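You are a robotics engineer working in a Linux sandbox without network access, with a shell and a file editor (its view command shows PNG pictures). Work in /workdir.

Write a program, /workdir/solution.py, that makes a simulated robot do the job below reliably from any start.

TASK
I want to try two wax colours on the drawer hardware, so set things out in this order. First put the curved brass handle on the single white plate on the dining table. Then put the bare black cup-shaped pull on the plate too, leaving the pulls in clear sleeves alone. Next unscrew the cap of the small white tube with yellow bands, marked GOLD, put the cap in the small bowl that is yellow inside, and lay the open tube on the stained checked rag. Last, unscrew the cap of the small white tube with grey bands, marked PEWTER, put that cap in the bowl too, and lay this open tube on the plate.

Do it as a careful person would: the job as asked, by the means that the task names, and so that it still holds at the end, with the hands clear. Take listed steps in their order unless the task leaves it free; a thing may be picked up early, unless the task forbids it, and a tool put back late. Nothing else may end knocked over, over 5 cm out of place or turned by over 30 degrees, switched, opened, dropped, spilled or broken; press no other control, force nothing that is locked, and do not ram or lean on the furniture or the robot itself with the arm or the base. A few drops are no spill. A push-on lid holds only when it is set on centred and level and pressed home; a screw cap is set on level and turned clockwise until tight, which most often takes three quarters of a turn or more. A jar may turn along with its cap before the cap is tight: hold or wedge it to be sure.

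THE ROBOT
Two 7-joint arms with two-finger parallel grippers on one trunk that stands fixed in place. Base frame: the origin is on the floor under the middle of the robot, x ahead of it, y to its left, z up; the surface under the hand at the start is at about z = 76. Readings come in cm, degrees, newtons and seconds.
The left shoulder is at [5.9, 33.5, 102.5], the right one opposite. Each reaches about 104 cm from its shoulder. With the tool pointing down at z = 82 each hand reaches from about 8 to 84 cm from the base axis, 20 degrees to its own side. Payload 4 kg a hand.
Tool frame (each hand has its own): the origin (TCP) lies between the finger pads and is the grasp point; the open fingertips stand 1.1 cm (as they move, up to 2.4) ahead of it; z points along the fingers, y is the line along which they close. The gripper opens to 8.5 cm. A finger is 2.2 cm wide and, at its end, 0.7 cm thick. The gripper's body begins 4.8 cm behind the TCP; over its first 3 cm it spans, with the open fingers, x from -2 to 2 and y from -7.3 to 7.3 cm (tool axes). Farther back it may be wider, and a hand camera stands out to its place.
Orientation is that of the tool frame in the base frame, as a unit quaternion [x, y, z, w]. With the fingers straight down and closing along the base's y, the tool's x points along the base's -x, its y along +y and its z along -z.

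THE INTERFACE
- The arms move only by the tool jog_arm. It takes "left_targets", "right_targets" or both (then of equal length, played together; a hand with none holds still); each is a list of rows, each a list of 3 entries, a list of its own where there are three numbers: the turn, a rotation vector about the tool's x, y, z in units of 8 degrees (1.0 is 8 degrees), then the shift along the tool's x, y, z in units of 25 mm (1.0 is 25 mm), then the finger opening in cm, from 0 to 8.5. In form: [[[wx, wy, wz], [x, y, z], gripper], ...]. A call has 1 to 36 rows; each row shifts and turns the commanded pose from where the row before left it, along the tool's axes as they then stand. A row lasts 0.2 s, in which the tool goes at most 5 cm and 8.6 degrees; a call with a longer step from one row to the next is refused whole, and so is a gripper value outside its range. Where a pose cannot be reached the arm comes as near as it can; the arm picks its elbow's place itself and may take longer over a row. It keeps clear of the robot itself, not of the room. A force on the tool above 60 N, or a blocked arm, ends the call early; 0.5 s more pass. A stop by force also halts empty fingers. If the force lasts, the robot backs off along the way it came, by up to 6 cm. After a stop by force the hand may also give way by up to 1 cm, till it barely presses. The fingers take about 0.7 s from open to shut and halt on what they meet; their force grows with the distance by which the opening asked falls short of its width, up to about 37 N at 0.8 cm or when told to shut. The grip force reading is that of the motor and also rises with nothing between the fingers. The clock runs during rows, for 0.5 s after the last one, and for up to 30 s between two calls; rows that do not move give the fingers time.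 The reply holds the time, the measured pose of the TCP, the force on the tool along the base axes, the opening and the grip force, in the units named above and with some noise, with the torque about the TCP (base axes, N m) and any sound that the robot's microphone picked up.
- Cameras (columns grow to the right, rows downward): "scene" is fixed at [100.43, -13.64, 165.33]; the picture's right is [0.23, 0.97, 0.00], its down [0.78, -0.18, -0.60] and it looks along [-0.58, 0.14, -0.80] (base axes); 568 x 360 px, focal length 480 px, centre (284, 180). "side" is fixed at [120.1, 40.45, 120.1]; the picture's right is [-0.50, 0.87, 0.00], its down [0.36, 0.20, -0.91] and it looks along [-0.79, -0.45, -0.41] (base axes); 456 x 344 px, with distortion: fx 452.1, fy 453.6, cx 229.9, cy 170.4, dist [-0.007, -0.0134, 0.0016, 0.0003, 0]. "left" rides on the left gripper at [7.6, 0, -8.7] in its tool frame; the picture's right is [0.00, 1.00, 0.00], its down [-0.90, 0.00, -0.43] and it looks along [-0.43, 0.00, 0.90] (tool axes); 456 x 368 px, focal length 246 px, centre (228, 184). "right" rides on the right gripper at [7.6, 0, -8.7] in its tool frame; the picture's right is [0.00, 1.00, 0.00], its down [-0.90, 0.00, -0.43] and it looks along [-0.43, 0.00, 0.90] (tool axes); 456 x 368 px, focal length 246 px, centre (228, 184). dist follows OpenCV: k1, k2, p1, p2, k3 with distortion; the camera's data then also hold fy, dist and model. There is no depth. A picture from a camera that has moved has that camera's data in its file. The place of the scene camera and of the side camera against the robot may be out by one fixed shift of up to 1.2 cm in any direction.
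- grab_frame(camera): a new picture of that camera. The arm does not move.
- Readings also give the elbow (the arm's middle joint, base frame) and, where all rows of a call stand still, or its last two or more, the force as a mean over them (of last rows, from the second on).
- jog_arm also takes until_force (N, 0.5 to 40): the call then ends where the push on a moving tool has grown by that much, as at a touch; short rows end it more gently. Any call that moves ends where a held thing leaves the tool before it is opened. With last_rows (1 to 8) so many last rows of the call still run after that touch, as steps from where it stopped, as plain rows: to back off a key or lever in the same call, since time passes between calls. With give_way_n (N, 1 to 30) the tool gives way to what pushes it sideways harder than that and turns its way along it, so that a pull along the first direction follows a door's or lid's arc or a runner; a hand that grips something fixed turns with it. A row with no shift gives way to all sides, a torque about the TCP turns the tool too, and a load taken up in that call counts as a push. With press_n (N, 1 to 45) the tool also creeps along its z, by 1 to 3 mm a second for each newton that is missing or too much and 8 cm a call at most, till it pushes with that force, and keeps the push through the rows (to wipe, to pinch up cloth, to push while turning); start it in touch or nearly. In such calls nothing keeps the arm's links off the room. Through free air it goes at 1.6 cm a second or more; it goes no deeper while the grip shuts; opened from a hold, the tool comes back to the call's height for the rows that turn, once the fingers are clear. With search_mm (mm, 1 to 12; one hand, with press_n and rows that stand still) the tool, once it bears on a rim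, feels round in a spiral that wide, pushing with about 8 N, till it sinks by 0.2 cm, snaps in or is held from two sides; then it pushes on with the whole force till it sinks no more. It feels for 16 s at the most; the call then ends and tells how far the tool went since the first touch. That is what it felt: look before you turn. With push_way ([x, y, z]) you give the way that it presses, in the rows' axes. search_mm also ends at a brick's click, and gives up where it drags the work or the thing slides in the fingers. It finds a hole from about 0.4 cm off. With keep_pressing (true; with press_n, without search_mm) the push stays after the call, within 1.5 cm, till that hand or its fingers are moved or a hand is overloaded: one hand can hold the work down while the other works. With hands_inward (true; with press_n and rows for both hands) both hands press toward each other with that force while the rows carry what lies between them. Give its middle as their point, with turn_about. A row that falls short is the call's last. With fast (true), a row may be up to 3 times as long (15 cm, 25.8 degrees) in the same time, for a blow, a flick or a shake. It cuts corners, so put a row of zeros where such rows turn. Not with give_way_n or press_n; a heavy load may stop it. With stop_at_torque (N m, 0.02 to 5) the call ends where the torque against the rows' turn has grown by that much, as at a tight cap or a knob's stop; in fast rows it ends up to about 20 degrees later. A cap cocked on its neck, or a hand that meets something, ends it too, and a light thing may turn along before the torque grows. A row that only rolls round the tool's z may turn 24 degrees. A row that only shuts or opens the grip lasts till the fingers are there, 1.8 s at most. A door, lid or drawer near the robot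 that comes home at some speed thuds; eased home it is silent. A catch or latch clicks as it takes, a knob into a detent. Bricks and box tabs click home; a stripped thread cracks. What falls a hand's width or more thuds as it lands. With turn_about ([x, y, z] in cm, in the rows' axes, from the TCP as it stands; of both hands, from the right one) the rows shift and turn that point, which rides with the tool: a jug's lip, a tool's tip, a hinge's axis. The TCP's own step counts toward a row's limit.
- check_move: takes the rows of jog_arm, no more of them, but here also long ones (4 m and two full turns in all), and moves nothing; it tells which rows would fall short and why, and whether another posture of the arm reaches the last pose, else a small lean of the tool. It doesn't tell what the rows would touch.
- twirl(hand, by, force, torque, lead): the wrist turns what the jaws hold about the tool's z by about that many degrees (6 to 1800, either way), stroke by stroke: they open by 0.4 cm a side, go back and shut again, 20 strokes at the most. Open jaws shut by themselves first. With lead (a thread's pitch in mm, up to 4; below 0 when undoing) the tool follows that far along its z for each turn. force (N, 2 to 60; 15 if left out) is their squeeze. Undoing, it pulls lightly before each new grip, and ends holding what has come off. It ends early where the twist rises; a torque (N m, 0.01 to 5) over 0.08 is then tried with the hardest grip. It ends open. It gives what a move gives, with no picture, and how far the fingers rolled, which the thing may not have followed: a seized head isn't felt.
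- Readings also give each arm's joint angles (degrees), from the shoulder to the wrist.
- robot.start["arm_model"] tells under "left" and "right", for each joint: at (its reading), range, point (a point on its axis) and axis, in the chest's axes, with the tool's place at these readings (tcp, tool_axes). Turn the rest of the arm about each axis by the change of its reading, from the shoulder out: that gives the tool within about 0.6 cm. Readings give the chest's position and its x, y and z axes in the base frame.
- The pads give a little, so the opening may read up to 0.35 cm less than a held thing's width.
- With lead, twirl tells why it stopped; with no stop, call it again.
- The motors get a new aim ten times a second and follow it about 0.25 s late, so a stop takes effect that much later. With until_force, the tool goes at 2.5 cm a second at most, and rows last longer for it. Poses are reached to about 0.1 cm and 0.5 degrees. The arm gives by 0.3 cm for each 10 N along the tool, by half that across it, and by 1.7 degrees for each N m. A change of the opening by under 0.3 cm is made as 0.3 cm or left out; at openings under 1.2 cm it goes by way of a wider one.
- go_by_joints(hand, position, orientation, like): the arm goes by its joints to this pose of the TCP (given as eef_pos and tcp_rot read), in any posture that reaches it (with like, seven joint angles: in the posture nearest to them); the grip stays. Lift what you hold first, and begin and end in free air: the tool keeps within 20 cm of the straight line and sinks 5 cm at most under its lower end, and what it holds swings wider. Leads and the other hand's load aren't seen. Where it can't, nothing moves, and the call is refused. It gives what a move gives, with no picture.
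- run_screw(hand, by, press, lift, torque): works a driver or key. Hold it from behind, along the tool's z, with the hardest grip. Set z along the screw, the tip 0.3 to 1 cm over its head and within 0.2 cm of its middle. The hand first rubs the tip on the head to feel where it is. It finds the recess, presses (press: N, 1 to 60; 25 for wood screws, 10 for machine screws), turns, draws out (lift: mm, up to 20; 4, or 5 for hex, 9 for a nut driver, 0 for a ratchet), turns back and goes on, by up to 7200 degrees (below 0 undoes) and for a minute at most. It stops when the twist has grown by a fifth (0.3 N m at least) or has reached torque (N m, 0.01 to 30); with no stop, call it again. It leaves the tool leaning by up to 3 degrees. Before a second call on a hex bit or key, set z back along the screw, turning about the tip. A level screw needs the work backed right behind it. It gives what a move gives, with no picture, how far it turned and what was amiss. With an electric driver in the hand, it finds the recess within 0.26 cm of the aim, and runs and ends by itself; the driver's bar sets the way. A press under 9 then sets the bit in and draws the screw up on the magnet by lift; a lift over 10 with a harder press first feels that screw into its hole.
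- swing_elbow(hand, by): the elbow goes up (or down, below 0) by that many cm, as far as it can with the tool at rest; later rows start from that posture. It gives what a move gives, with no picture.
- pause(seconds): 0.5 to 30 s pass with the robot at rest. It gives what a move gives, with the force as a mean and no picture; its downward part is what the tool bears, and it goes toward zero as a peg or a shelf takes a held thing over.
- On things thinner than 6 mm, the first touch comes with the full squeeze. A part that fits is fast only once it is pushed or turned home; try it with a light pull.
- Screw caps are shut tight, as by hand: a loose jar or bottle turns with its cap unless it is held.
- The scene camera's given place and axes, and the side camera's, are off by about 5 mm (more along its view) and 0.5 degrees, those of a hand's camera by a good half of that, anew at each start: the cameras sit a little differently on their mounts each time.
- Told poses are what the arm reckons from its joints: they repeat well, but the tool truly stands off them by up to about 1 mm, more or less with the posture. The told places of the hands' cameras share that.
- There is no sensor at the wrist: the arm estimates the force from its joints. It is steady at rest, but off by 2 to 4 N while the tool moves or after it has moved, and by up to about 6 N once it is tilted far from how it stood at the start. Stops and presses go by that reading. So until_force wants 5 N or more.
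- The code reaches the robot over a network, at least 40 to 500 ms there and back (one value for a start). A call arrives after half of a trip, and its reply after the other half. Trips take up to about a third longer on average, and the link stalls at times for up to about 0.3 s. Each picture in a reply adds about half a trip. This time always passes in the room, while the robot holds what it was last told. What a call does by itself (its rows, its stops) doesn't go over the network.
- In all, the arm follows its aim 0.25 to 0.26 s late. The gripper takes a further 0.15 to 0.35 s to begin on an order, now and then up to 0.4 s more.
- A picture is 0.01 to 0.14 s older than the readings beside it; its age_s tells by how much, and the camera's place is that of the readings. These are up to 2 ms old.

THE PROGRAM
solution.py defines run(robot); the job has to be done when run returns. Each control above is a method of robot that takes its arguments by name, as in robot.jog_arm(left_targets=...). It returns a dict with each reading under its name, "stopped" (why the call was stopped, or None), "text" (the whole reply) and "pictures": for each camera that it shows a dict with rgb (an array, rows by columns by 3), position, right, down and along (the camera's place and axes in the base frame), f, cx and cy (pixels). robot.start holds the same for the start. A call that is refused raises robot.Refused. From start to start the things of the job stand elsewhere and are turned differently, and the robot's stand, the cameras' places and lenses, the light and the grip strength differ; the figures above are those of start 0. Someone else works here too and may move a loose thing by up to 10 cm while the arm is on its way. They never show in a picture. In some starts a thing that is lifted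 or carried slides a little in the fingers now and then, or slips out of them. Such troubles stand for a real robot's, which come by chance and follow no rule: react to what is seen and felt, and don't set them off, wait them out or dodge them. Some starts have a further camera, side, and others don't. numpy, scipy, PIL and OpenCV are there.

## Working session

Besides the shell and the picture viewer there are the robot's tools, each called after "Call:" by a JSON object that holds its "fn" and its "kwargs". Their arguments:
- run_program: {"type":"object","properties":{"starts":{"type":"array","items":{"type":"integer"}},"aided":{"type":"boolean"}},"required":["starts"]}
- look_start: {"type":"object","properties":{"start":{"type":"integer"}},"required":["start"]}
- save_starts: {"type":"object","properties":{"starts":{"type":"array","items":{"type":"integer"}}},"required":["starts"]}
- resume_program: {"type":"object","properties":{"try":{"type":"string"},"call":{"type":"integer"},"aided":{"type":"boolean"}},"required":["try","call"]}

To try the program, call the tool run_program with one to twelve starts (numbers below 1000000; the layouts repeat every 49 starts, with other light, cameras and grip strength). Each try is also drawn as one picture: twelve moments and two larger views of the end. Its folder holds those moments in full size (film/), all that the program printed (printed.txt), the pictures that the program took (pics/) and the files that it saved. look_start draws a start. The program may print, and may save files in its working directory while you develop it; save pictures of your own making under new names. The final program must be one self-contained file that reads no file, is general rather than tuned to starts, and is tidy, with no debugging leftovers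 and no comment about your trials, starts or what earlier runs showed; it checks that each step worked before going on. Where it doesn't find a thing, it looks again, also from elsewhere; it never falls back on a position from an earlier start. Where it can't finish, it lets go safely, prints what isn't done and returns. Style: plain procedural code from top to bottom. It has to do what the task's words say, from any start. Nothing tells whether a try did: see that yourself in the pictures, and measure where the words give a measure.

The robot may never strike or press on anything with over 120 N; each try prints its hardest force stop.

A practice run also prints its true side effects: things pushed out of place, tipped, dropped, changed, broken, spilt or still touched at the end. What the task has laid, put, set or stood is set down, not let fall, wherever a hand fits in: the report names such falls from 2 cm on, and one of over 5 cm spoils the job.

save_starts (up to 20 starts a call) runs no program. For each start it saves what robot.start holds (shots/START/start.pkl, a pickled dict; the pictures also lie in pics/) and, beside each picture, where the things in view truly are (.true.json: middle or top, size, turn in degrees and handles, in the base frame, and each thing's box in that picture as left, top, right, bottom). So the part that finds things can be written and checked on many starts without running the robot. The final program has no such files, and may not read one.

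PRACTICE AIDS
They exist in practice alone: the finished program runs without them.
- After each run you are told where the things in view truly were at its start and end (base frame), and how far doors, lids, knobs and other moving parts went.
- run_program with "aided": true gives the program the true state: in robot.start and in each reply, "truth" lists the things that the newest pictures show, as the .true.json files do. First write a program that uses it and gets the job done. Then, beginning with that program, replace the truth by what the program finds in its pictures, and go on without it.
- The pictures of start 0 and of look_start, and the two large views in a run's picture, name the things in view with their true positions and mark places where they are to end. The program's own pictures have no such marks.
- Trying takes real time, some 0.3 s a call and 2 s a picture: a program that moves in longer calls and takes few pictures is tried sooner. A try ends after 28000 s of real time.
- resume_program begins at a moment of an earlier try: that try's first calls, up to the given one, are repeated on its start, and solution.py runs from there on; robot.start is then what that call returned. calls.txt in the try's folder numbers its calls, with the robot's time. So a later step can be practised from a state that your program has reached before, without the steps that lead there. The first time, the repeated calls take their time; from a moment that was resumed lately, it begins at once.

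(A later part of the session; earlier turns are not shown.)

```bash
cd /workdir/dev; sed -n 1,330p p3_task.py
```

```text
# ---------------------------------------------------------------- picking up and setting down

# Where a thing can be pinched: (place in its own frame, direction of its length there, cost).
HOLDS = {
    "handle": [((0, 0), 90, 0), ((-0.38, 3.0), 107, 6), ((-0.38, -3.0), 73, 6), ((-1.0, 4.45), 132, 14),
               ((-1.0, -4.45), 48, 14), ((-2.6, 5.05), 180, 12), ((-2.6, -5.05), 0, 12)],
    "pull": [((0, 0), 90, 0)],
    "gold": [((0.8, 0), 0, 0)],
    "pewter": [((0.8, 0), 0, 0)],
    "cap": [((0, 0), 0, 0), ((0, 0), 90, 0)],
}
OPENING = {"handle": 3.0, "pull": 5.6, "gold": 4.2, "pewter": 4.2, "cap": 3.6}
SHUT = {"handle": 0.0, "pull": 0.0, "gold": 1.85, "pewter": 1.85, "cap": 0.0}


def plan_grasps(name, place, hands, flips=(0, 180)):
    """The reachable grasps (hand, TCP, axes) of a thing lying at place, best first."""
    centre, angle = place
    found = []
    for hand, (spot, along, cost), flip in itertools.product(hands, HOLDS[name], flips):
        target = centre + turn(angle * UP) @ level(spot, 0)
        yaw = angle + along + flip
        for pitch, bank in itertools.product(range(-32, 33, 4), range(-16, 17, 4)):
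            axes = orientation(yaw, pitch * heading(yaw) + bank * heading(yaw + 90))
            z = lowest_tcp(axes, OPENING[name], centre[2] + 0.1)
            point = level(target, centre[2] + 0.6) + axes[:, 2] * (z - centre[2] - 0.6) / axes[2, 2]
            if reachable(hand, point, axes) and reachable(hand, point - 7 * axes[:, 2], axes):
                effort = cost + abs(pitch) + 2 * abs(bank) + bank ** 2 / 6 + roll_needed(hand, point, axes) / 60
                found.append((effort + posture(hand, point, axes)[0] / 10, hand, point, axes))
    return [grasp[1:] for grasp in sorted(found, key=lambda grasp: grasp[0])]


def carried_to(grasp, place, goal):
    """The TCP and axes that bring a thing, grasped where it lay at place, to goal."""
    spin = turn((goal[1] - place[1]) * UP)
    return goal[0] + spin @ (grasp[1] - place[0]), spin @ grasp[2]


def pinch(hand, opening):
    """Shuts the fingers. Where the thing jams aslant and lifts the hand, they ease off to let the hand sink back."""
    point = pose(hand)[0]
    gap = grip(hand, opening)
    if gap > 1.3 and pose(hand)[0][2] > point[2] + 0.4:
        grip(hand, gap + 0.6)
        move(hand, point, step=0.3, until_force=8)
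        grip(hand, opening)


def hold_lightly(hand, width):
    """Grips a tube of about this width with a force too small to press wax out of it."""
    opening = width - 0.22
    for attempt in range(6):
        grip(hand, width + 0.5)
        gap = grip(hand, max(opening, 0))
        force = reading(hand, "grip_force")
        if force < 3.8:
            opening = min(opening - 0.04, gap - 0.2)
        elif force > 8.5 and attempt < 3:
            opening += 0.04
        else:
            return


def pick_up(name, usable):
    """Hovers over a thing, looks again, and lifts it with the first grasp of usable(place). Returns that and the place."""
    place, misses = locate(name), 0
    for _ in range(10):
        if not usable(place):
            raise RuntimeError(f"the {name} is out of reach")
        hand, point, axes = usable(place)[0]
        state["opening"][hand] = OPEN
        travel(hand, point - 7 * axes[:, 2], axes)
        seen = see(name, photo(hand), place[0])
        lined_up = seen and apart(seen[0], place[0]) < 2.0 and abs(wrap(seen[1] - place[1])) < 25
        place = seen or search(name)
        grasps = [grasp for grasp in usable(place) if grasp[0] == hand and grasp[2][:, 0] @ axes[:, 0] > 0.8]
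        if not lined_up or not grasps:
            continue
        _, point, axes = grasps[0]
        state["opening"][hand] = OPENING[name]
        move(hand, point - 3.5 * axes[:, 2], axes, step=1.0)
        if move(hand, point, axes, step=0.5, until_force=8):
            move(hand, pose(hand)[0] + 0.2 * UP)
        if pose(hand)[0][2] < point[2] + 0.6 + 0.4 * misses:
            if state["strokes"].get(name, 0) >= 3:
                hold_lightly(hand, 2.5)
            else:
                pinch(hand, SHUT[name])
        grasp = hand, pose(hand)[0], axes
        move(hand, point - 6.5 * axes[:, 2], axes, step=1.5)
        if holds(hand):
            return grasp, place
        misses += 1
    raise RuntimeError(f"could not pick up the {name}")


def carry_to(hand, name, yaws):
    """Carries a load over the plate, bowl or rag, following it if it has been moved. Returns the picture from there."""
    for _ in range(4):
        centre = locate(name)[0]
        picture = look_at(hand, centre, OVERLOOK, yaws())
        if not see(name, picture, centre):
            search(name)
        elif apart(locate(name)[0], centre) < 2.0:
            return picture
    raise RuntimeError(f"could not get over the {name}")


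def set_down(hand, point, axes, wider=1.2, slide=(0, 0, 0)):
    """Lowers the held thing till it touches or is at point, lets go and rises. Returns whether it was still held."""
    travel(hand, level(point, CARRY), axes)
    touched = move(hand, point + 3.0 * UP, axes, step=0.5, until_force=10)
    held = holds(hand)
    if held:
        if touched or move(hand, point, axes, step=0.3, until_force=5):
            move(hand, pose(hand)[0] + 0.12 * UP)
        opening = reading(hand, "finger_gap") + wider
        if np.any(slide):
            move(hand, pose(hand)[0] + slide, step=0.2, opening=opening)
        grip(hand, opening)
        move(hand, pose(hand)[0] - 3 * axes[:, 2], step=1.0)
    rise(hand)
    return held


def put_aside(hand, yaws):
    """Sets what the hand holds on bare table, where both hands reach it. Returns the spot."""
    picture = look_at(hand, MIDDLE, OVERLOOK, yaws)
    yaw = yaw_and_lean(picture["axes"])[0]
    spot = clear_spot(picture, "wood", MIDDLE, 7, yaw)
    axes = stance(hand, spot, [yaw], [(0, 0, 2.45), (0, 0, 8.5)])
    set_down(hand, spot - 2.45 * axes[:, 2], axes, 1.5)
    return spot


def let_go():
    """Parts the hands if they are together, and sets down whatever they hold."""
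    if np.linalg.norm(pose("left")[0] - pose("right")[0]) < 8:
        hand = "right" if holds("left") else "left"
        grip(hand, 4.0)
        move(hand, pose(hand)[0] - 8 * pose(hand)[1][:, 2], step=1.5)
    for hand in SIDE:
        if holds(hand):
            put_aside(hand, (200, 170, 230))


# ---------------------------------------------------------------- the handle and the pull

def plate_pose(name, grasp, place, plate, side):
    """The TCP and axes that set a thing on the plate, on the given side of its middle and bulging outward."""
    if name == "handle":
        return carried_to(grasp, place, (level(plate + 6.1 * heading(side), TABLE + 1.0), side))
    edge = level(plate + 4.9 * heading(side), TABLE + 0.4)
    point, axes = carried_to(grasp, place, (edge, side))
    lean = np.interp(reading(grasp[0], "finger_gap"), [0.7, 1.05], [35, 25])
    tip = turn(np.cross((lean - yaw_and_lean(axes)[1] @ heading(side)) * heading(side), UP))
    return edge + tip @ (point - edge), tip @ axes


def put_on_plate(name, sides):
    """Sets the thing on the plate, on the first of sides that the hand can reach. Returns that side."""
    def placing(grasp, place):
        for side in sides:
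            point, axes = plate_pose(name, grasp, place, locate("plate")[0], side)
            if reachable(grasp[0], point, axes) and reachable(grasp[0], level(point, CARRY), axes):
                return side, point, axes

    def usable(place):
        return list(itertools.islice((grasp for grasp in plan_grasps(name, place, SIDE) if placing(grasp, place)), 40))

    colour = {"handle": "brass", "pull": "dark"}[name]
    locate("plate")
    for _ in range(5):
        grasp, place = pick_up(name, usable)
        hand, plan = grasp[0], placing(grasp, place)
        yaw = yaw_and_lean((plan or grasp)[2])[0]
        yaws = (yaw, yaw + 25, yaw - 25)
        carry_to(hand, "plate", lambda: yaws)
        plan = placing(grasp, place)
        if not plan:
            state["places"][name] = put_aside(hand, yaws), place[1]
            search(name)
            continue
        side, point, axes = plan
        release = (1.2,) if name == "handle" else (3.3, -1.4 * heading(side) + 0.4 * UP)
        if set_down(hand, point, axes, *release):
            picture = look_at(hand, locate("plate")[0], 17, yaws)
            plate = see("plate", picture, locate("plate")[0]) or locate("plate")
            if area(picture, colour, plate[0], 8.0, 1.9) > 6:
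                return side
        search(name)
    raise RuntimeError(f"could not put the {name} on the plate")


# ---------------------------------------------------------------- the tubes

HOLDING = orientation(80, -33 * heading(80))  # the left hand, holding a tube out with its cap raised
TURNING = orientation(-100, 50 * heading(80)) @ turn([0, 0, 90])  # the right hand, in line with that tube
OUT = -TURNING[:, 2]
STROKE = 230


def take_tube(name):
    """Takes a tube in the left hand, cap toward the camera. If it lies too far off, the right hand fetches it first."""
    def usable(place):
        upright = [grasp for grasp in plan_grasps(name, place, ["left"], [180]) if grasp[2][2, 2] < -0.997]
        return upright + plan_grasps(name, place, ["right"])

    for _ in range(4):
        (hand, _, axes), place = pick_up(name, usable)
        if hand == "left":
            return
        skew = yaw_and_lean(axes)[0] - place[1]
        spot = put_aside(hand, [skew + angle for angle in (20, -10, 50)])
        state["places"][name] = spot, yaw_and_lean(pose(hand)[1])[0] - skew
    raise RuntimeError(f"could not bring the {name} tube into reach")


def work_spot(name):
    """A place for the two hands to meet, over bare table."""
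    radii = {"plate": 8.5, "bowl": 8.0, "rag": 10.0, "gold": 3.0, "pewter": 3.0}
    things = [(locate(other)[0], radius) for other, radius in radii.items() if other != name]
    spots = [level(MIDDLE + (x, y, 0), CARRY) for x in range(-4, 7, 2) for y in range(-7, 10, 2)]
    return max(spots, key=lambda spot: min(8.0, *(apart(spot, c) - r for c, r in things)) - apart(spot, MIDDLE) / 10)


def grip_cap():
    """Shuts the right hand on the cap, feeling by the width whether it is too deep or short of it."""
    for _ in range(4):
        gap = grip("right", 0)
        if 1.3 < gap < 1.62:
            return True
        if not holds("left"):
            break
        grip("right", 3.6)
        roll_hand("right", 0, 0.5 if gap < 1.3 else -0.35)
    return False


def turn_flat():
    """While the right hand has the cap, turns the tube by a quarter, so that the left pads bear on its flat faces."""
    grip("left", 4.0)
    roll_hand("right", 90)
    move("left", pose("right")[0] - 5.45 * OUT - 1.0 * HOLDING[:, 2], HOLDING, step=1.0)
    grip("left", 0)
    return holds("left")


def draw_cap():
    """Pulls gently at the cap. Returns whether cap and tube have parted; if not, the left hand has the tube as before."""
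    start = pose("right")[0]
    move("right", start + 2.0 * OUT, step=0.2, until_force=7)
    if holds("left") and (pose("right")[0] - start) @ OUT > 1.0:
        move("right", start + 2.0 * OUT + 2.0 * heading(-100))
        if tube_tip(photo("left"))[1] < 1.25 or holds("right"):
            return True
    for hand in SIDE:
        if not holds(hand):
            grip(hand, 4.0)
    move("right", start, step=0.5, until_force=8)
    grip("left", 0)
    return not holds("left")


def unscrew(name):
    """Works the cap off the tube in the left hand, stroke by stroke. Returns whether it came off."""
    travel("left", work_spot(name) + 3 * heading(80), HOLDING)
    if not holds("left"):
        return False
    tip, width = tube_tip(photo("left"))
    state["places"]["cap"] = level(tip, TABLE), 0
    if width < 1.25 and state["strokes"][name] >= 2:
        return True
    state["opening"]["right"] = 4.0
    move("right", tip + 14 * OUT, TURNING)
    move("right", tip + 4.0 * OUT, TURNING)
    move("right", tip + 1.35 * OUT, TURNING, step=0.5, until_force=8)
    if not (grip_cap() and turn_flat()):
        return False
    for back in (90,) + (STROKE,) * 6:
        grip("right", 3.0)
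        roll_hand("right", back)
        if not grip_cap():
            return False
        state["strokes"][name] += 1
        nearly_off = state["strokes"][name] >= 3
        if nearly_off:
            hold_lightly("left", reading("left", "finger_gap"))
        roll_hand("right", -STROKE, -0.12)
        if nearly_off and draw_cap():
            return True
        if not holds("left"):
            return False
    raise RuntimeError(f"the cap of the {name} tube does not come off")


def open_tube(name):
    work_spot(name)
    for _ in range(5):
        take_tube(name)
        if unscrew(name):
            move("left", pose("left")[0] + 6 * heading(80))
            return
        let_go()
        search(name)
    raise RuntimeError(f"could not open the {name} tube")


def put_cap_in_bowl(count):
    """Sets the cap beside those in the bowl, which is then to hold count caps."""
    for _ in range(4):
        yaws = [bearing(locate("bowl")[0] - SHOULDER["right"]) - 120]
        if holds("right"):
            carry_to("right", "bowl", lambda: yaws)
            spot = locate("bowl")[0] + 2.6 * (1.5 - count) * heading(yaws[0])
            axes = stance("right", spot, yaws, [(0, 0, 2.9), (0, 0, 8.5)])
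            set_down("right", spot - 2.9 * axes[:, 2], axes, 0.9)
        picture = look_at("right", locate("bowl")[0], OVERLOOK, yaws)
        bowl = see("bowl", picture, locate("bowl")[0]) or locate("bowl")
        if area(picture, "pale", bowl[0], 3.2, 1.6) > 1.7 * count - 0.8:
            return
        search("cap")
        pick_up("cap", lambda place: plan_grasps("cap", place, ["right"]))
    raise RuntimeError("could not put the cap in the bowl")


def lay_tube(name, where, direction):
    """Lays the open tube on the rag or the plate, along direction()."""
```

```bash
cd /workdir/dev; sed -n '331,$p' p3_task.py; cat dev_log.py
```

```text
    for _ in range(4):
        if not holds("left"):
            search(name)
            take_tube(name)
        before = carry_to("left", where, lambda: (direction(), direction() + 180))
        yaw, spot = yaw_and_lean(before["axes"])[0], locate(where)[0]
        if where == "plate":
            spot = clear_spot(before, "china", spot - 0.5 * heading(yaw), 3, yaw)
        depth = {"plate": 3.05, "rag": 3.2}[where]
        axes = stance("left", spot, [yaw], [(0, 0, depth), (0, 0, 8.5)]) @ turn([0, -7, 0])
        if set_down("left", spot + depth * UP, axes):
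            state["places"][name] = spot, yaw + 180
            after = look_at("left", locate(where)[0], OVERLOOK, [yaw])
            centre = (see(where, after, spot) or locate(where))[0]
            if changed_area(before, after, spot) > 0.8 and apart(spot, centre) < 6:
                return
    raise RuntimeError(f"could not lay the {name} tube on the {where}")


# ---------------------------------------------------------------- the job

def run(robot):
    state.update(robot=robot, reply=robot.start, places={}, offset={}, gains={},
                 opening={hand: OPEN for hand in SIDE}, strokes={name: 0 for name in TUBES})
    to_do = ["handle on the plate", "pull on the plate", "GOLD cap in the bowl", "open GOLD tube on the rag",
             "PEWTER cap in the bowl", "open PEWTER tube on the plate"]
    try:
        for hand in SIDE:
            state["offset"][hand] = camera_offset(develop(hand, robot.start["pictures"][hand]))
            state["gains"][hand] = white_balance(develop(hand, robot.start["pictures"][hand]))
        state["first_pictures"] = [develop(hand, robot.start["pictures"][hand]) for hand in SIDE]
        for hand in SIDE:
            untwist(hand)

        side = put_on_plate("handle", sorted(range(-180, 180, 10), key=abs))
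        to_do.pop(0)
        put_on_plate("pull", [side + 180 + angle for angle in (0, 8, -8, 16, -16)])
        to_do.pop(0)

        open_tube("gold")
        put_cap_in_bowl(1)
        to_do.pop(0)
        lay_tube("gold", "rag", lambda: locate("rag")[1])
        to_do.pop(0)

        open_tube("pewter")
        put_cap_in_bowl(2)
        to_do.pop(0)
        lay_tube("pewter", "plate", lambda: side + 90)
        to_do.pop(0)
    except (RuntimeError, robot.Refused) as trouble:
        print(f"Stopped: {trouble}. Not done: {', '.join(to_do)}.")
    try:
        let_go()
        for hand in SIDE:
            park(hand)
    except (RuntimeError, robot.Refused) as trouble:
        print(f"The hands are not clear: {trouble}.")


# ---------------------------------------------------------------- DEV
import pickle, builtins, time as _time, sys as _sys
np.set_printoptions(precision=2,suppress=True,linewidth=200)
def log(*a):
    with open('log.txt','a') as f: builtins.print(*a,file=f)
def truths(n): return [t for t in state['reply'].get('truth',[]) if t['name']==n]
NAMES=dict(handle='curved brass handle',pull='cup pull',gold='gold wax tube',pewter='pewter wax tube',plate='tea plate',bowl='small bowl',rag='checked rag',cap='tube cap')
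def _tag():
    f=_sys._getframe(2); n=[]
    while f and f.f_code.co_name!='run':
        if f.f_code.co_name not in('photo','look_at','wrapped','<listcomp>','locate'): n.append(f.f_code.co_name.replace('_','')+('-'+f.f_locals['name'] if isinstance(f.f_locals.get('name'),str) else ''))
        f=f.f_back
    return n[0] if n else 'start'
_develop=develop
def develop(cam,pic):
    n=state['n']=state.get('n',0)+1; tag=_tag()
    if n>4 or tag!='start':
        pickle.dump(dict(pic=pic,cam=cam,reply={k:v for k,v in state['reply'].items() if k not in('pictures','text')}),open(f'p{n:02d}_{tag}_{cam}.pkl','wb')); log('PIC',n,tag,cam)
    return _develop(cam,pic)
def _wrap(name,fmt):
    f=globals()[name]
    def wrapped(*a,**k):
        r=f(*a,**k); log(name.upper(),*fmt(a,r)); return r
    globals()[name]=wrapped
_wrap('sightings',lambda a,r:[a[0][0],*['%.2f/%.2f@%.1f,%.1f,%d'%(s[0],s[1],s[2][0],s[2][1],s[3]) for s in r[:3]]])
_wrap('see',lambda a,r:[a[0],r and (r[0][:2],int(r[1])),'true',*[(t['centre'],t.get('yaw'),t.get('tilt')) for t in truths(NAMES[a[0]])]])
_wrap('area',lambda a,r:[a[1],round(r,1)])
_wrap('bands',lambda a,r:[a[1],round(r,1)])
_wrap('changed_area',lambda a,r:[round(r,1)])
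_wrap('clear_spot',lambda a,r:[a[1],r-a[2]])
_wrap('camera_offset',lambda a,r:[r]); _wrap('white_balance',lambda a,r:[r])
_wrap('tube_tip',lambda a,r:[(r[0]-a[0]['tcp'])@a[0]['axes'],r[1]])
for _n in('search','unscrew','draw_cap','grip_cap','put_aside','set_down','go_elbow_up'): _wrap(_n,lambda a,r:[*a[:1],r])
_jog=jog
def jog(hand,steps,**stops):
    r=_jog(hand,steps,**stops)
    log('  %5.1f'%state['reply']['clock'],hand[0],len(steps),np.round(pose(hand)[0],2),round(yaw_and_lean(pose(hand)[1])[0]),np.round(yaw_and_lean(pose(hand)[1])[1][:2]),'g',round(state['opening'][hand],2),reading(hand,'finger_gap'),reading(hand,'grip_force'),'F',reading(hand,'ft_force'),'q',np.round(reading(hand,'joint angles')[4:]),'e',round(reading(hand,'elbow')[2]),('STOP '+r[:90]) if r else '',*[l for l in state['reply']['text'].split('\n') if 'sound' in l.lower() or 'out of reach' in l.lower()])
    return r
```

```bash
cd /workdir/dev; sed -i 's/changed_area(before, after, spot) > 0.8/changed_area(before, after, spot) > 5/' p3_task.py; grep -n "changed_area" p3_task.py; cat p1_motion.py p2_vision.py p3_task.py dev_log.py > ../solution.py; for p in p1_motion p2_vision p3_task; do cp $p.py ${p}_v20.py; done; python -c "import ast;ast.parse(open('../solution.py').read())"
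```

```text
345:            if changed_area(before, after, spot) > 5 and apart(spot, centre) < 6:
```

Call:
{"fn": "run_program", "kwargs": {"starts": [75,86,129,36,59,4,105,116], "aided": true}}

```text
start 75: the program ran to its end; ended at 358 s after 176 calls; force stops 0; side effects: none; picture: runs/028_start75/film.png
truly, at the start (base frame, cm): curved brass handle middle [74.1, -7.7, 76.5], turned -83.0 degrees; tea plate middle [31.1, -3.7, 77.0], turned 166.0 degrees; cup pull middle [56.8, 18.9, 77.1], turned 107.0 degrees; gold wax tube middle [46.6, -18.6, 76.7], turned 110.0 degrees; small bowl middle [29.9, -41.0, 78.3], turned 137.0 degrees; checked rag middle [42.9, 18.0, 76.3], its own corners [[37.8, 26.7, 76.8], [35.5, 16.0, 76.3], [52.7, 10.3, 76.1], [53.7, 14.9, 76.6]], 100% lying open; pewter wax tube middle [45.3, -29.0, 76.7], turned 120.0 degrees; tube cap middle [50.1, -17.3, 77.2], turned 110.0 degrees; tube cap middle [48.5, -27.1, 77.2], turned 120.0 degrees; pull sleeve middle [62.6, -11.8, 77.0], its own corners [[55.8, -16.7, 76.9], [64.4, -20.3, 76.4], [69.0, -6.4, 77.0], [61.2, -3.6, 77.0]], 93% lying open; wrapped cup pull middle [63.0, -10.7, 77.2], turned -110.0 degrees; pull sleeve middle [61.9, -29.3, 77.0], its own corners [[65.4, -21.6, 76.8], [56.2, -22.8, 76.4], [59.2, -37.1, 77.0], [67.3, -35.7, 77.0]], 92% lying open; wrapped cup pull middle [62.2, -30.4, 77.2], turned 100.0 degrees; empty sleeve middle [56.0, -47.8, 76.1], its own corners [[52.7, -56.2, 76.2], [61.9, -54.5, 76.3], [59.2, -39.8, 76.1], [50.2, -41.4, 76.3]], 100% lying open
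truly, at the end (base frame, cm): curved brass handle middle [37.1, -4.4, 78.3], turned -102.0 degrees; tea plate middle [31.4, -3.9, 77.0], turned 163.0 degrees; cup pull middle [28.2, -4.0, 77.6], turned 91.0 degrees; gold wax tube middle [43.4, 17.1, 76.9], turned -121.0 degrees; small bowl middle [29.9, -41.0, 78.3], turned 137.0 degrees; checked rag middle [42.9, 18.0, 76.3], its own corners [[37.8, 26.6, 76.9], [35.5, 16.0, 76.3], [52.7, 10.3, 76.1], [53.7, 14.9, 76.8]], 100% lying open; pewter wax tube middle [34.2, -3.7, 77.2], turned -176.0 degrees; tube cap middle [31.0, -40.2, 77.4], turned -139.0 degrees; tube cap middle [29.1, -42.0, 77.4], turned -138.0 degrees; empty sleeve middle [56.0, -47.8, 76.1], its own corners [[52.7, -56.2, 76.2], [61.9, -54.5, 76.3], [59.2, -39.8, 76.1], [50.2, -41.4, 76.3]], 100% lying open; pull sleeve middle [61.9, -29.3, 77.0], its own corners [[65.4, -21.6, 76.8], [56.2, -22.8, 76.4], [59.2, -37.1, 77.0], [67.3, -35.7, 77.0]], 92% lying open; wrapped cup pull middle [62.2, -30.4, 77.2], turned 100.0 degrees; pull sleeve middle [62.6, -11.8, 77.0], its own corners [[55.8, -16.7, 76.9], [64.4, -20.3, 76.4], [69.0, -6.4, 77.0], [61.2, -3.6, 77.0]], 93% lying open; pull sleeve middle [73.2, -45.0, 77.0], its own corners [[65.3, -42.2, 76.8], [67.3, -51.4, 76.4], [81.3, -47.1, 77.0], [79.2, -39.2, 77.1]], 92% lying open; wrapped cup pull middle [63.0, -10.7, 77.2], turned -110.0 degrees; wrapped cup pull middle [74.3, -44.7, 77.2], turned -165.0 degrees

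start 86: the program ran to its end; ended at 364 s after 165 calls; force stops 0; side effects: none; picture: runs/028_start86/film.png
truly, at the start (base frame, cm): curved brass handle middle [52.0, 3.2, 76.5], turned -93.0 degrees; tea plate middle [30.3, 1.1, 77.0], turned -173.0 degrees; cup pull middle [78.4, 5.2, 77.1], turned -88.0 degrees; gold wax tube middle [46.6, -8.6, 76.7], turned 110.0 degrees; small bowl middle [29.4, -50.9, 78.3], turned 111.0 degrees; checked rag middle [42.9, 28.0, 76.3], its own corners [[37.8, 36.7, 76.8], [35.5, 26.0, 76.3], [52.8, 20.3, 76.1], [53.7, 24.9, 76.6]], 100% lying open; pewter wax tube middle [45.3, -19.0, 76.7], turned 120.0 degrees; tube cap middle [48.5, -17.1, 77.2], turned 120.0 degrees; tube cap middle [50.1, -7.3, 77.2], turned 110.0 degrees; pull sleeve middle [61.9, -19.3, 77.0], its own corners [[65.4, -11.6, 76.8], [56.2, -12.8, 76.4], [59.2, -27.1, 77.0], [67.3, -25.7, 77.0]], 92% lying open; wrapped cup pull middle [62.2, -20.4, 77.2], turned 100.0 degrees; pull sleeve middle [62.7, -1.8, 77.0], its own corners [[55.8, -6.7, 76.9], [64.4, -10.3, 76.4], [69.0, 3.6, 77.0], [61.2, 6.4, 77.0]], 93% lying open; wrapped cup pull middle [63.0, -0.7, 77.2], turned -110.0 degrees; empty sleeve middle [56.0, -37.8, 76.1], its own corners [[52.7, -46.2, 76.2], [61.9, -44.5, 76.3], [59.2, -29.8, 76.1], [50.2, -31.4, 76.3]], 100% lying open; pull sleeve middle [73.2, -35.0, 77.0], its own corners [[65.3, -32.2, 76.8], [67.3, -41.4, 76.4], [81.3, -37.1, 77.0], [79.2, -29.2, 77.1]], 92% lying open; wrapped cup pull middle [74.3, -34.7, 77.2], turned -165.0 degrees
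truly, at the end (base frame, cm): curved brass handle middle [34.5, 1.1, 77.9], turned -85.0 degrees; tea plate middle [30.6, 1.2, 77.0], turned -173.0 degrees; cup pull middle [27.6, 1.5, 77.6], turned 85.0 degrees; gold wax tube middle [43.9, 27.1, 76.9], turned -121.0 degrees; small bowl middle [29.4, -50.9, 78.3], turned 111.0 degrees; checked rag middle [42.9, 28.0, 76.3], its own corners [[37.8, 36.6, 76.9], [35.5, 26.0, 76.3], [52.8, 20.3, 76.1], [53.7, 24.9, 76.7]], 100% lying open; pewter wax tube middle [33.2, 1.1, 77.4], turned -176.0 degrees; empty sleeve middle [56.0, -37.8, 76.1], its own corners [[52.7, -46.2, 76.2], [61.9, -44.5, 76.3], [59.2, -29.8, 76.1], [50.2, -31.4, 76.3]], 100% lying open; tube cap middle [30.3, -50.3, 77.4], turned -159.0 degrees; tube cap middle [28.1, -51.2, 77.4], turned -158.0 degrees; wrapped cup pull middle [62.2, -20.4, 77.2], turned 100.0 degrees; pull sleeve middle [61.9, -19.3, 77.0], its own corners [[65.4, -11.6, 76.8], [56.2, -12.8, 76.4], [59.2, -27.1, 77.0], [67.3, -25.7, 77.0]], 92% lying open; pull sleeve middle [73.2, -35.0, 77.0], its own corners [[65.3, -32.2, 76.8], [67.3, -41.4, 76.4], [81.3, -37.1, 77.0], [79.2, -29.2, 77.1]], 92% lying open; wrapped cup pull middle [74.3, -34.7, 77.2], turned -165.0 degrees; machine screw middle [69.7, -53.1, 76.3], turned -20.0 degrees; machine screw middle [69.8, -56.4, 76.3], turned 8.0 degrees

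start 129: the program ran to its end; ended at 367 s after 173 calls; force stops 0; side effects: none; picture: runs/028_start129/film.png
truly, at the start (base frame, cm): curved brass handle middle [69.4, 9.5, 76.5], turned 179.0 degrees; tea plate middle [45.0, 8.0, 77.0], turned -90.0 degrees; cup pull middle [81.7, 3.1, 77.1], turned 35.0 degrees; gold wax tube middle [51.6, -8.6, 76.7], turned 110.0 degrees; small bowl middle [40.0, -38.3, 78.3], turned 157.0 degrees; checked rag middle [47.9, 28.0, 76.3], its own corners [[42.8, 36.7, 76.8], [40.5, 26.0, 76.3], [57.8, 20.3, 76.1], [58.7, 24.9, 76.6]], 100% lying open; pewter wax tube middle [50.3, -19.0, 76.7], turned 120.0 degrees; tube cap middle [53.5, -17.1, 77.2], turned 120.0 degrees; tube cap middle [55.1, -7.3, 77.2], turned 110.0 degrees; pull sleeve middle [66.9, -19.3, 77.0], its own corners [[70.4, -11.6, 76.8], [61.2, -12.8, 76.4], [64.2, -27.1, 77.0], [72.3, -25.7, 77.0]], 92% lying open; wrapped cup pull middle [67.2, -20.4, 77.2], turned 100.0 degrees; empty sleeve middle [61.0, -37.8, 76.1], its own corners [[57.7, -46.2, 76.2], [66.9, -44.5, 76.3], [64.2, -29.8, 76.1], [55.2, -31.4, 76.3]], 100% lying open; pull sleeve middle [67.7, -1.8, 77.0], its own corners [[60.8, -6.7, 76.9], [69.4, -10.3, 76.4], [74.0, 3.6, 77.0], [66.2, 6.4, 77.0]], 93% lying open; wrapped cup pull middle [68.0, -0.7, 77.2], turned -110.0 degrees; pull sleeve middle [78.2, -35.0, 77.0], its own corners [[70.3, -32.2, 76.8], [72.3, -41.4, 76.4], [86.3, -37.1, 77.0], [84.2, -29.2, 77.1]], 92% lying open; wrapped cup pull middle [79.3, -34.7, 77.2], turned -165.0 degrees
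truly, at the end (base frame, cm): curved brass handle middle [49.9, 8.0, 78.1], turned -91.0 degrees; tea plate middle [45.0, 8.0, 77.0], turned -90.0 degrees; cup pull middle [41.9, 8.3, 77.6], turned 84.0 degrees; gold wax tube middle [48.5, 27.2, 76.9], turned -120.0 degrees; small bowl middle [40.0, -38.3, 78.3], turned 157.0 degrees; checked rag middle [47.9, 28.0, 76.3], its own corners [[42.8, 36.6, 76.9], [40.5, 26.0, 76.3], [57.7, 20.3, 76.1], [58.7, 24.8, 76.8]], 100% lying open; pewter wax tube middle [45.8, 8.2, 77.2], turned 180.0 degrees; tube cap middle [40.5, -37.1, 77.4], turned 78.0 degrees; tube cap middle [39.0, -39.2, 77.4], turned -132.0 degrees; empty sleeve middle [61.0, -37.8, 76.1], its own corners [[57.7, -46.2, 76.2], [66.9, -44.5, 76.3], [64.2, -29.8, 76.1], [55.2, -31.4, 76.3]], 100% lying open; wrapped cup pull middle [67.2, -20.4, 77.2], turned 100.0 degrees; pull sleeve middle [66.9, -19.3, 77.0], its own corners [[70.4, -11.6, 76.8], [61.2, -12.8, 76.4], [64.2, -27.1, 77.0], [72.3, -25.7, 77.0]], 92% lying open; pull sleeve middle [78.2, -35.0, 77.0], its own corners [[70.3, -32.2, 76.8], [72.3, -41.4, 76.4], [86.3, -37.1, 77.0], [84.2, -29.2, 77.1]], 92% lying open; wrapped cup pull middle [79.3, -34.7, 77.2], turned -165.0 degrees

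start 36: the program ran to its end; ended at 425 s after 183 calls; force stops 0; side effects: none; picture: runs/028_start36/film.png
truly, at the start (base frame, cm): curved brass handle middle [74.0, -1.5, 76.5], turned 73.0 degrees; tea plate middle [37.7, 1.2, 77.0], turned 1.0 degrees; cup pull middle [64.7, 12.4, 77.1], turned 78.0 degrees; gold wax tube middle [46.6, -13.6, 76.7], turned 110.0 degrees; small bowl middle [40.9, -48.1, 78.3], turned -9.0 degrees; checked rag middle [42.9, 23.0, 76.3], its own corners [[37.8, 31.7, 76.8], [35.5, 21.0, 76.3], [52.8, 15.3, 76.1], [53.7, 19.9, 76.6]], 100% lying open; pewter wax tube middle [45.3, -24.0, 76.7], turned 120.0 degrees; tube cap middle [50.1, -12.3, 77.2], turned 110.0 degrees; tube cap middle [48.5, -22.1, 77.2], turned 120.0 degrees; pull sleeve middle [61.9, -24.3, 77.0], its own corners [[65.4, -16.6, 76.8], [56.2, -17.8, 76.4], [59.2, -32.1, 77.0], [67.3, -30.7, 77.0]], 92% lying open; wrapped cup pull middle [62.2, -25.4, 77.2], turned 100.0 degrees; pull sleeve middle [62.7, -6.8, 77.0], its own corners [[55.8, -11.7, 76.9], [64.4, -15.3, 76.4], [69.0, -1.4, 77.0], [61.2, 1.4, 77.0]], 93% lying open; wrapped cup pull middle [63.0, -5.7, 77.2], turned -110.0 degrees; machine screw middle [75.2, 9.5, 76.4], turned 37.0 degrees; screw bag middle [75.8, 9.1, 76.4], its own corners [[79.0, 8.6, 76.2], [77.1, 12.1, 76.2], [72.8, 9.5, 76.5], [74.4, 6.4, 76.5]], 98% lying open; empty sleeve middle [56.0, -42.8, 76.1], its own corners [[52.7, -51.2, 76.2], [61.9, -49.5, 76.3], [59.2, -34.8, 76.1], [50.2, -36.4, 76.3]], 100% lying open
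truly, at the end (base frame, cm): curved brass handle middle [42.4, 1.3, 78.0], turned -90.0 degrees; tea plate middle [37.7, 1.2, 77.0], turned 1.0 degrees; cup pull middle [34.6, 1.0, 77.6], turned 92.0 degrees; gold wax tube middle [43.3, 22.2, 76.9], turned -121.0 degrees; small bowl middle [40.9, -48.1, 78.3], turned -9.0 degrees; checked rag middle [42.9, 23.0, 76.3], its own corners [[37.8, 31.6, 76.9], [35.5, 21.0, 76.3], [52.7, 15.3, 76.1], [53.7, 19.8, 76.8]], 100% lying open; pewter wax tube middle [39.9, 1.3, 77.2], turned 174.0 degrees; tube cap middle [41.9, -47.3, 77.4], turned 65.0 degrees; tube cap middle [39.8, -48.7, 77.4], turned -143.0 degrees; empty sleeve middle [56.0, -42.8, 76.1], its own corners [[52.7, -51.2, 76.2], [61.9, -49.5, 76.3], [59.2, -34.8, 76.1], [50.2, -36.4, 76.3]], 100% lying open; wrapped cup pull middle [62.2, -25.4, 77.2], turned 100.0 degrees; pull sleeve middle [61.9, -24.3, 77.0], its own corners [[65.4, -16.6, 76.8], [56.2, -17.8, 76.4], [59.2, -32.1, 77.0], [67.3, -30.7, 77.0]], 92% lying open; pull sleeve middle [73.2, -40.0, 77.0], its own corners [[65.3, -37.2, 76.8], [67.3, -46.4, 76.4], [81.3, -42.1, 77.0], [79.2, -34.2, 77.1]], 92% lying open; wrapped cup pull middle [74.3, -39.7, 77.2], turned -165.0 degrees; pull sleeve middle [62.6, -6.8, 76.9], its own corners [[55.8, -11.8, 76.7], [64.4, -15.3, 76.4], [69.0, -1.4, 77.0], [61.3, 1.4, 77.1]], 94% lying open; machine screw middle [69.7, -58.1, 76.3], turned -20.0 degrees

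start 59: the program ran to its end; ended at 334 s after 154 calls; force stops 0; side effects: none; picture: runs/028_start59/film.png
truly, at the start (base frame, cm): curved brass handle middle [63.5, 31.7, 76.5], turned 31.0 degrees; tea plate middle [43.3, 8.5, 77.0], turned -84.0 degrees; cup pull middle [72.2, 21.1, 77.1], turned -171.0 degrees; gold wax tube middle [46.6, -8.6, 76.7], turned 110.0 degrees; small bowl middle [30.3, -20.4, 78.3], turned 22.0 degrees; checked rag middle [42.9, 28.0, 76.3], its own corners [[37.8, 36.7, 76.8], [35.5, 26.0, 76.3], [52.7, 20.3, 76.1], [53.7, 24.9, 76.6]], 100% lying open; pewter wax tube middle [45.3, -19.0, 76.7], turned 120.0 degrees; tube cap middle [50.1, -7.3, 77.2], turned 110.0 degrees; tube cap middle [48.6, -17.1, 77.2], turned 120.0 degrees; pull sleeve middle [62.7, -1.8, 77.0], its own corners [[55.8, -6.7, 76.9], [64.4, -10.2, 76.4], [69.0, 3.6, 77.0], [61.2, 6.5, 77.0]], 93% lying open; wrapped cup pull middle [63.0, -0.7, 77.2], turned -110.0 degrees; pull sleeve middle [62.0, -19.3, 77.0], its own corners [[65.4, -11.6, 76.8], [56.2, -12.8, 76.4], [59.2, -27.1, 77.0], [67.3, -25.7, 77.0]], 92% lying open; wrapped cup pull middle [62.2, -20.4, 77.2], turned 100.0 degrees
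truly, at the end (base frame, cm): curved brass handle middle [47.7, 8.2, 78.0], turned -97.0 degrees; tea plate middle [43.5, 8.4, 77.0], turned -84.0 degrees; cup pull middle [40.3, 8.5, 77.6], turned 88.0 degrees; gold wax tube middle [42.9, 27.2, 76.9], turned -115.0 degrees; small bowl middle [30.3, -20.4, 78.3], turned 22.0 degrees; checked rag middle [42.9, 28.0, 76.3], its own corners [[37.8, 36.6, 76.9], [35.5, 26.0, 76.3], [52.7, 20.3, 76.1], [53.7, 24.9, 76.7]], 100% lying open; pewter wax tube middle [46.0, 8.6, 77.2], turned -173.0 degrees; empty sleeve middle [56.0, -37.8, 76.1], its own corners [[52.7, -46.1, 76.2], [61.9, -44.5, 76.3], [59.2, -29.8, 76.1], [50.2, -31.4, 76.3]], 100% lying open; tube cap middle [30.3, -21.4, 77.4], turned -93.0 degrees; tube cap middle [30.3, -18.9, 77.4], turned -91.0 degrees; wrapped cup pull middle [62.2, -20.4, 77.2], turned 100.0 degrees; pull sleeve middle [62.0, -19.3, 77.0], its own corners [[65.4, -11.6, 76.8], [56.2, -12.8, 76.4], [59.2, -27.1, 77.0], [67.3, -25.7, 77.0]], 92% lying open; pull sleeve middle [73.3, -35.0, 77.0], its own corners [[65.3, -32.2, 76.8], [67.3, -41.3, 76.4], [81.3, -37.1, 77.0], [79.2, -29.1, 77.1]], 92% lying open; wrapped cup pull middle [74.4, -34.6, 77.2], turned -165.0 degrees; machine screw middle [69.7, -53.1, 76.3], turned -20.0 degrees; machine screw middle [69.8, -56.4, 76.3], turned 8.0 degrees

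start 4: the program ran to its end; ended at 365 s after 158 calls; force stops 0; side effects: none; picture: runs/028_start4/film.png
truly, at the start (base frame, cm): curved brass handle middle [67.6, 12.6, 76.5], turned -163.0 degrees; tea plate middle [43.9, 7.0, 77.0], turned 153.0 degrees; cup pull middle [64.2, 30.2, 77.1], turned 66.0 degrees; gold wax tube middle [51.6, -8.6, 76.7], turned 110.0 degrees; small bowl middle [34.2, -44.0, 78.3], turned -135.0 degrees; checked rag middle [47.9, 28.0, 76.3], its own corners [[42.8, 36.7, 76.8], [40.5, 26.0, 76.3], [57.8, 20.3, 76.1], [58.7, 24.9, 76.6]], 100% lying open; pewter wax tube middle [50.3, -19.0, 76.7], turned 120.0 degrees; tube cap middle [53.5, -17.1, 77.2], turned 120.0 degrees; tube cap middle [55.1, -7.3, 77.2], turned 110.0 degrees; pull sleeve middle [66.9, -19.3, 77.0], its own corners [[70.4, -11.6, 76.8], [61.2, -12.8, 76.4], [64.2, -27.1, 77.0], [72.3, -25.7, 77.0]], 92% lying open; wrapped cup pull middle [67.2, -20.4, 77.2], turned 100.0 degrees; pull sleeve middle [67.7, -1.8, 77.0], its own corners [[60.8, -6.7, 76.9], [69.4, -10.3, 76.4], [74.0, 3.6, 77.0], [66.2, 6.4, 77.0]], 93% lying open; wrapped cup pull middle [68.0, -0.7, 77.2], turned -110.0 degrees; empty sleeve middle [61.0, -37.8, 76.1], its own corners [[57.7, -46.2, 76.2], [66.9, -44.5, 76.3], [64.2, -29.8, 76.1], [55.2, -31.4, 76.3]], 100% lying open
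truly, at the end (base frame, cm): curved brass handle middle [47.9, 7.4, 77.5], turned -101.0 degrees; tea plate middle [44.6, 7.0, 77.0], turned 152.0 degrees; cup pull middle [41.4, 7.0, 77.6], turned 91.0 degrees; gold wax tube middle [48.7, 27.1, 76.9], turned -121.0 degrees; small bowl middle [34.2, -44.0, 78.3], turned -135.0 degrees; checked rag middle [47.9, 28.0, 76.3], its own corners [[42.8, 36.6, 76.9], [40.5, 26.0, 76.3], [57.8, 20.3, 76.1], [58.7, 24.9, 76.8]], 100% lying open; pewter wax tube middle [47.3, 7.7, 77.2], turned -180.0 degrees; tube cap middle [35.3, -43.2, 77.4], turned -141.0 degrees; tube cap middle [33.1, -44.8, 77.4], turned -140.0 degrees; empty sleeve middle [61.0, -37.8, 76.1], its own corners [[57.7, -46.2, 76.2], [66.9, -44.5, 76.3], [64.2, -29.8, 76.1], [55.2, -31.4, 76.3]], 100% lying open; wrapped cup pull middle [67.2, -20.4, 77.2], turned 100.0 degrees; pull sleeve middle [66.9, -19.3, 77.0], its own corners [[70.4, -11.6, 76.8], [61.2, -12.8, 76.4], [64.2, -27.1, 77.0], [72.3, -25.7, 77.0]], 92% lying open; pull sleeve middle [78.2, -35.0, 77.0], its own corners [[70.3, -32.2, 76.8], [72.3, -41.4, 76.4], [86.3, -37.1, 77.0], [84.2, -29.2, 77.1]], 92% lying open; wrapped cup pull middle [79.3, -34.7, 77.2], turned -165.0 degrees

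start 105: the program ran to its end; ended at 332 s after 163 calls; force stops 0; side effects: none; picture: runs/028_start105/film.png
truly, at the start (base frame, cm): curved brass handle middle [60.1, 6.2, 76.5], turned -20.0 degrees; tea plate middle [40.0, 3.0, 77.0], turned -90.0 degrees; cup pull middle [66.3, 26.8, 77.1], turned 77.0 degrees; gold wax tube middle [46.6, -13.6, 76.7], turned 110.0 degrees; small bowl middle [30.9, -28.7, 78.3], turned 5.0 degrees; checked rag middle [42.9, 23.0, 76.3], its own corners [[37.8, 31.7, 76.8], [35.5, 21.0, 76.3], [52.8, 15.3, 76.1], [53.7, 19.9, 76.6]], 100% lying open; pewter wax tube middle [45.3, -24.0, 76.7], turned 120.0 degrees; tube cap middle [48.5, -22.1, 77.2], turned 120.0 degrees; tube cap middle [50.1, -12.3, 77.2], turned 110.0 degrees; pull sleeve middle [61.9, -24.3, 77.0], its own corners [[65.4, -16.6, 76.8], [56.2, -17.8, 76.4], [59.2, -32.1, 77.0], [67.3, -30.7, 77.0]], 92% lying open; wrapped cup pull middle [62.2, -25.4, 77.2], turned 100.0 degrees; pull sleeve middle [62.7, -6.8, 77.0], its own corners [[55.8, -11.7, 76.9], [64.4, -15.3, 76.4], [69.0, -1.4, 77.0], [61.2, 1.4, 77.0]], 93% lying open; wrapped cup pull middle [63.0, -5.7, 77.2], turned -110.0 degrees; empty sleeve middle [56.0, -42.8, 76.1], its own corners [[52.7, -51.2, 76.2], [61.9, -49.5, 76.3], [59.2, -34.8, 76.1], [50.2, -36.4, 76.3]], 100% lying open; pull sleeve middle [73.2, -40.0, 77.0], its own corners [[65.3, -37.2, 76.8], [67.3, -46.4, 76.4], [81.3, -42.1, 77.0], [79.2, -34.2, 77.1]], 92% lying open; wrapped cup pull middle [74.3, -39.7, 77.2], turned -165.0 degrees
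truly, at the end (base frame, cm): curved brass handle middle [44.3, 3.4, 77.6], turned -104.0 degrees; tea plate middle [40.7, 3.0, 77.0], turned -90.0 degrees; cup pull middle [37.5, 3.3, 77.6], turned 85.0 degrees; gold wax tube middle [43.5, 21.8, 76.9], turned -117.0 degrees; small bowl middle [30.9, -28.7, 78.3], turned 5.0 degrees; checked rag middle [42.9, 23.0, 76.3], its own corners [[37.8, 31.6, 76.9], [35.5, 21.0, 76.2], [52.7, 15.3, 76.1], [53.7, 19.9, 76.8]], 100% lying open; pewter wax tube middle [43.5, 3.5, 77.3], turned 176.0 degrees; tube cap middle [30.3, -29.8, 77.4], turned -109.0 degrees; tube cap middle [31.3, -27.3, 77.4], turned -107.0 degrees; empty sleeve middle [56.0, -42.8, 76.1], its own corners [[52.7, -51.2, 76.2], [61.9, -49.5, 76.3], [59.2, -34.8, 76.1], [50.2, -36.4, 76.3]], 100% lying open; wrapped cup pull middle [62.2, -25.4, 77.2], turned 100.0 degrees; pull sleeve middle [61.9, -24.3, 77.0], its own corners [[65.4, -16.6, 76.8], [56.2, -17.8, 76.4], [59.2, -32.1, 77.0], [67.3, -30.7, 77.0]], 92% lying open; pull sleeve middle [73.2, -40.0, 77.0], its own corners [[65.3, -37.2, 76.8], [67.3, -46.4, 76.4], [81.3, -42.1, 77.0], [79.2, -34.2, 77.1]], 92% lying open; wrapped cup pull middle [74.3, -39.7, 77.2], turned -165.0 degrees; pull sleeve middle [62.7, -6.8, 77.0], its own corners [[55.8, -11.7, 76.9], [64.4, -15.3, 76.4], [69.0, -1.4, 77.0], [61.2, 1.4, 77.0]], 93% lying open; machine screw middle [69.7, -58.1, 76.3], turned -20.0 degrees

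start 116: the program ran to its end; ended at 327 s after 172 calls; force stops 0; side effects: none; picture: runs/028_start116/film.png
truly, at the start (base frame, cm): curved brass handle middle [57.3, 15.5, 76.5], turned 98.0 degrees; tea plate middle [37.2, 7.6, 77.0], turned -173.0 degrees; cup pull middle [73.6, 3.4, 77.1], turned 83.0 degrees; gold wax tube middle [46.6, -8.6, 76.7], turned 110.0 degrees; small bowl middle [38.6, -31.2, 78.3], turned -76.0 degrees; checked rag middle [42.9, 28.0, 76.3], its own corners [[37.8, 36.7, 76.8], [35.5, 26.0, 76.3], [52.8, 20.3, 76.1], [53.7, 24.9, 76.6]], 100% lying open; pewter wax tube middle [45.3, -19.0, 76.7], turned 120.0 degrees; tube cap middle [48.5, -17.1, 77.2], turned 120.0 degrees; tube cap middle [50.1, -7.3, 77.2], turned 110.0 degrees; pull sleeve middle [61.9, -19.3, 77.0], its own corners [[65.4, -11.6, 76.8], [56.2, -12.8, 76.4], [59.2, -27.1, 77.0], [67.3, -25.7, 77.0]], 92% lying open; wrapped cup pull middle [62.2, -20.4, 77.2], turned 100.0 degrees; pull sleeve middle [62.7, -1.8, 77.0], its own corners [[55.8, -6.7, 76.9], [64.4, -10.3, 76.4], [69.0, 3.6, 77.0], [61.2, 6.4, 77.0]], 93% lying open; wrapped cup pull middle [63.0, -0.7, 77.2], turned -110.0 degrees; empty sleeve middle [56.0, -37.8, 76.1], its own corners [[52.7, -46.2, 76.2], [61.9, -44.5, 76.3], [59.2, -29.8, 76.1], [50.2, -31.4, 76.3]], 100% lying open; pull sleeve middle [73.2, -35.0, 77.0], its own corners [[65.3, -32.2, 76.8], [67.3, -41.4, 76.4], [81.3, -37.1, 77.0], [79.2, -29.2, 77.1]], 92% lying open; wrapped cup pull middle [74.3, -34.7, 77.2], turned -165.0 degrees
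truly, at the end (base frame, cm): curved brass handle middle [42.5, 7.1, 78.1], turned -87.0 degrees; tea plate middle [37.6, 7.5, 77.0], turned -172.0 degrees; cup pull middle [35.8, 7.7, 77.6], turned 89.0 degrees; gold wax tube middle [43.8, 27.1, 76.9], turned -121.0 degrees; small bowl middle [38.6, -31.2, 78.3], turned -76.0 degrees; checked rag middle [42.9, 28.0, 76.3], its own corners [[37.8, 36.6, 76.9], [35.5, 26.0, 76.3], [52.7, 20.3, 76.1], [53.7, 24.9, 76.8]], 100% lying open; pewter wax tube middle [41.2, 6.8, 77.4], turned 174.0 degrees; tube cap middle [37.9, -32.4, 77.4], turned -113.0 degrees; tube cap middle [39.1, -30.0, 77.4], turned -112.0 degrees; empty sleeve middle [56.0, -37.8, 76.1], its own corners [[52.7, -46.2, 76.2], [61.9, -44.5, 76.3], [59.2, -29.8, 76.1], [50.2, -31.4, 76.3]], 100% lying open; wrapped cup pull middle [62.2, -20.4, 77.2], turned 100.0 degrees; pull sleeve middle [61.9, -19.3, 77.0], its own corners [[65.4, -11.6, 76.8], [56.2, -12.8, 76.4], [59.2, -27.1, 77.0], [67.3, -25.7, 77.0]], 92% lying open; pull sleeve middle [73.2, -35.0, 77.0], its own corners [[65.3, -32.2, 76.8], [67.3, -41.4, 76.4], [81.3, -37.1, 77.0], [79.2, -29.2, 77.1]], 92% lying open; wrapped cup pull middle [74.3, -34.7, 77.2], turned -165.0 degrees; machine screw middle [69.7, -53.1, 76.3], turned -20.0 degrees; machine screw middle [69.8, -56.4, 76.3], turned 8.0 degrees
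```

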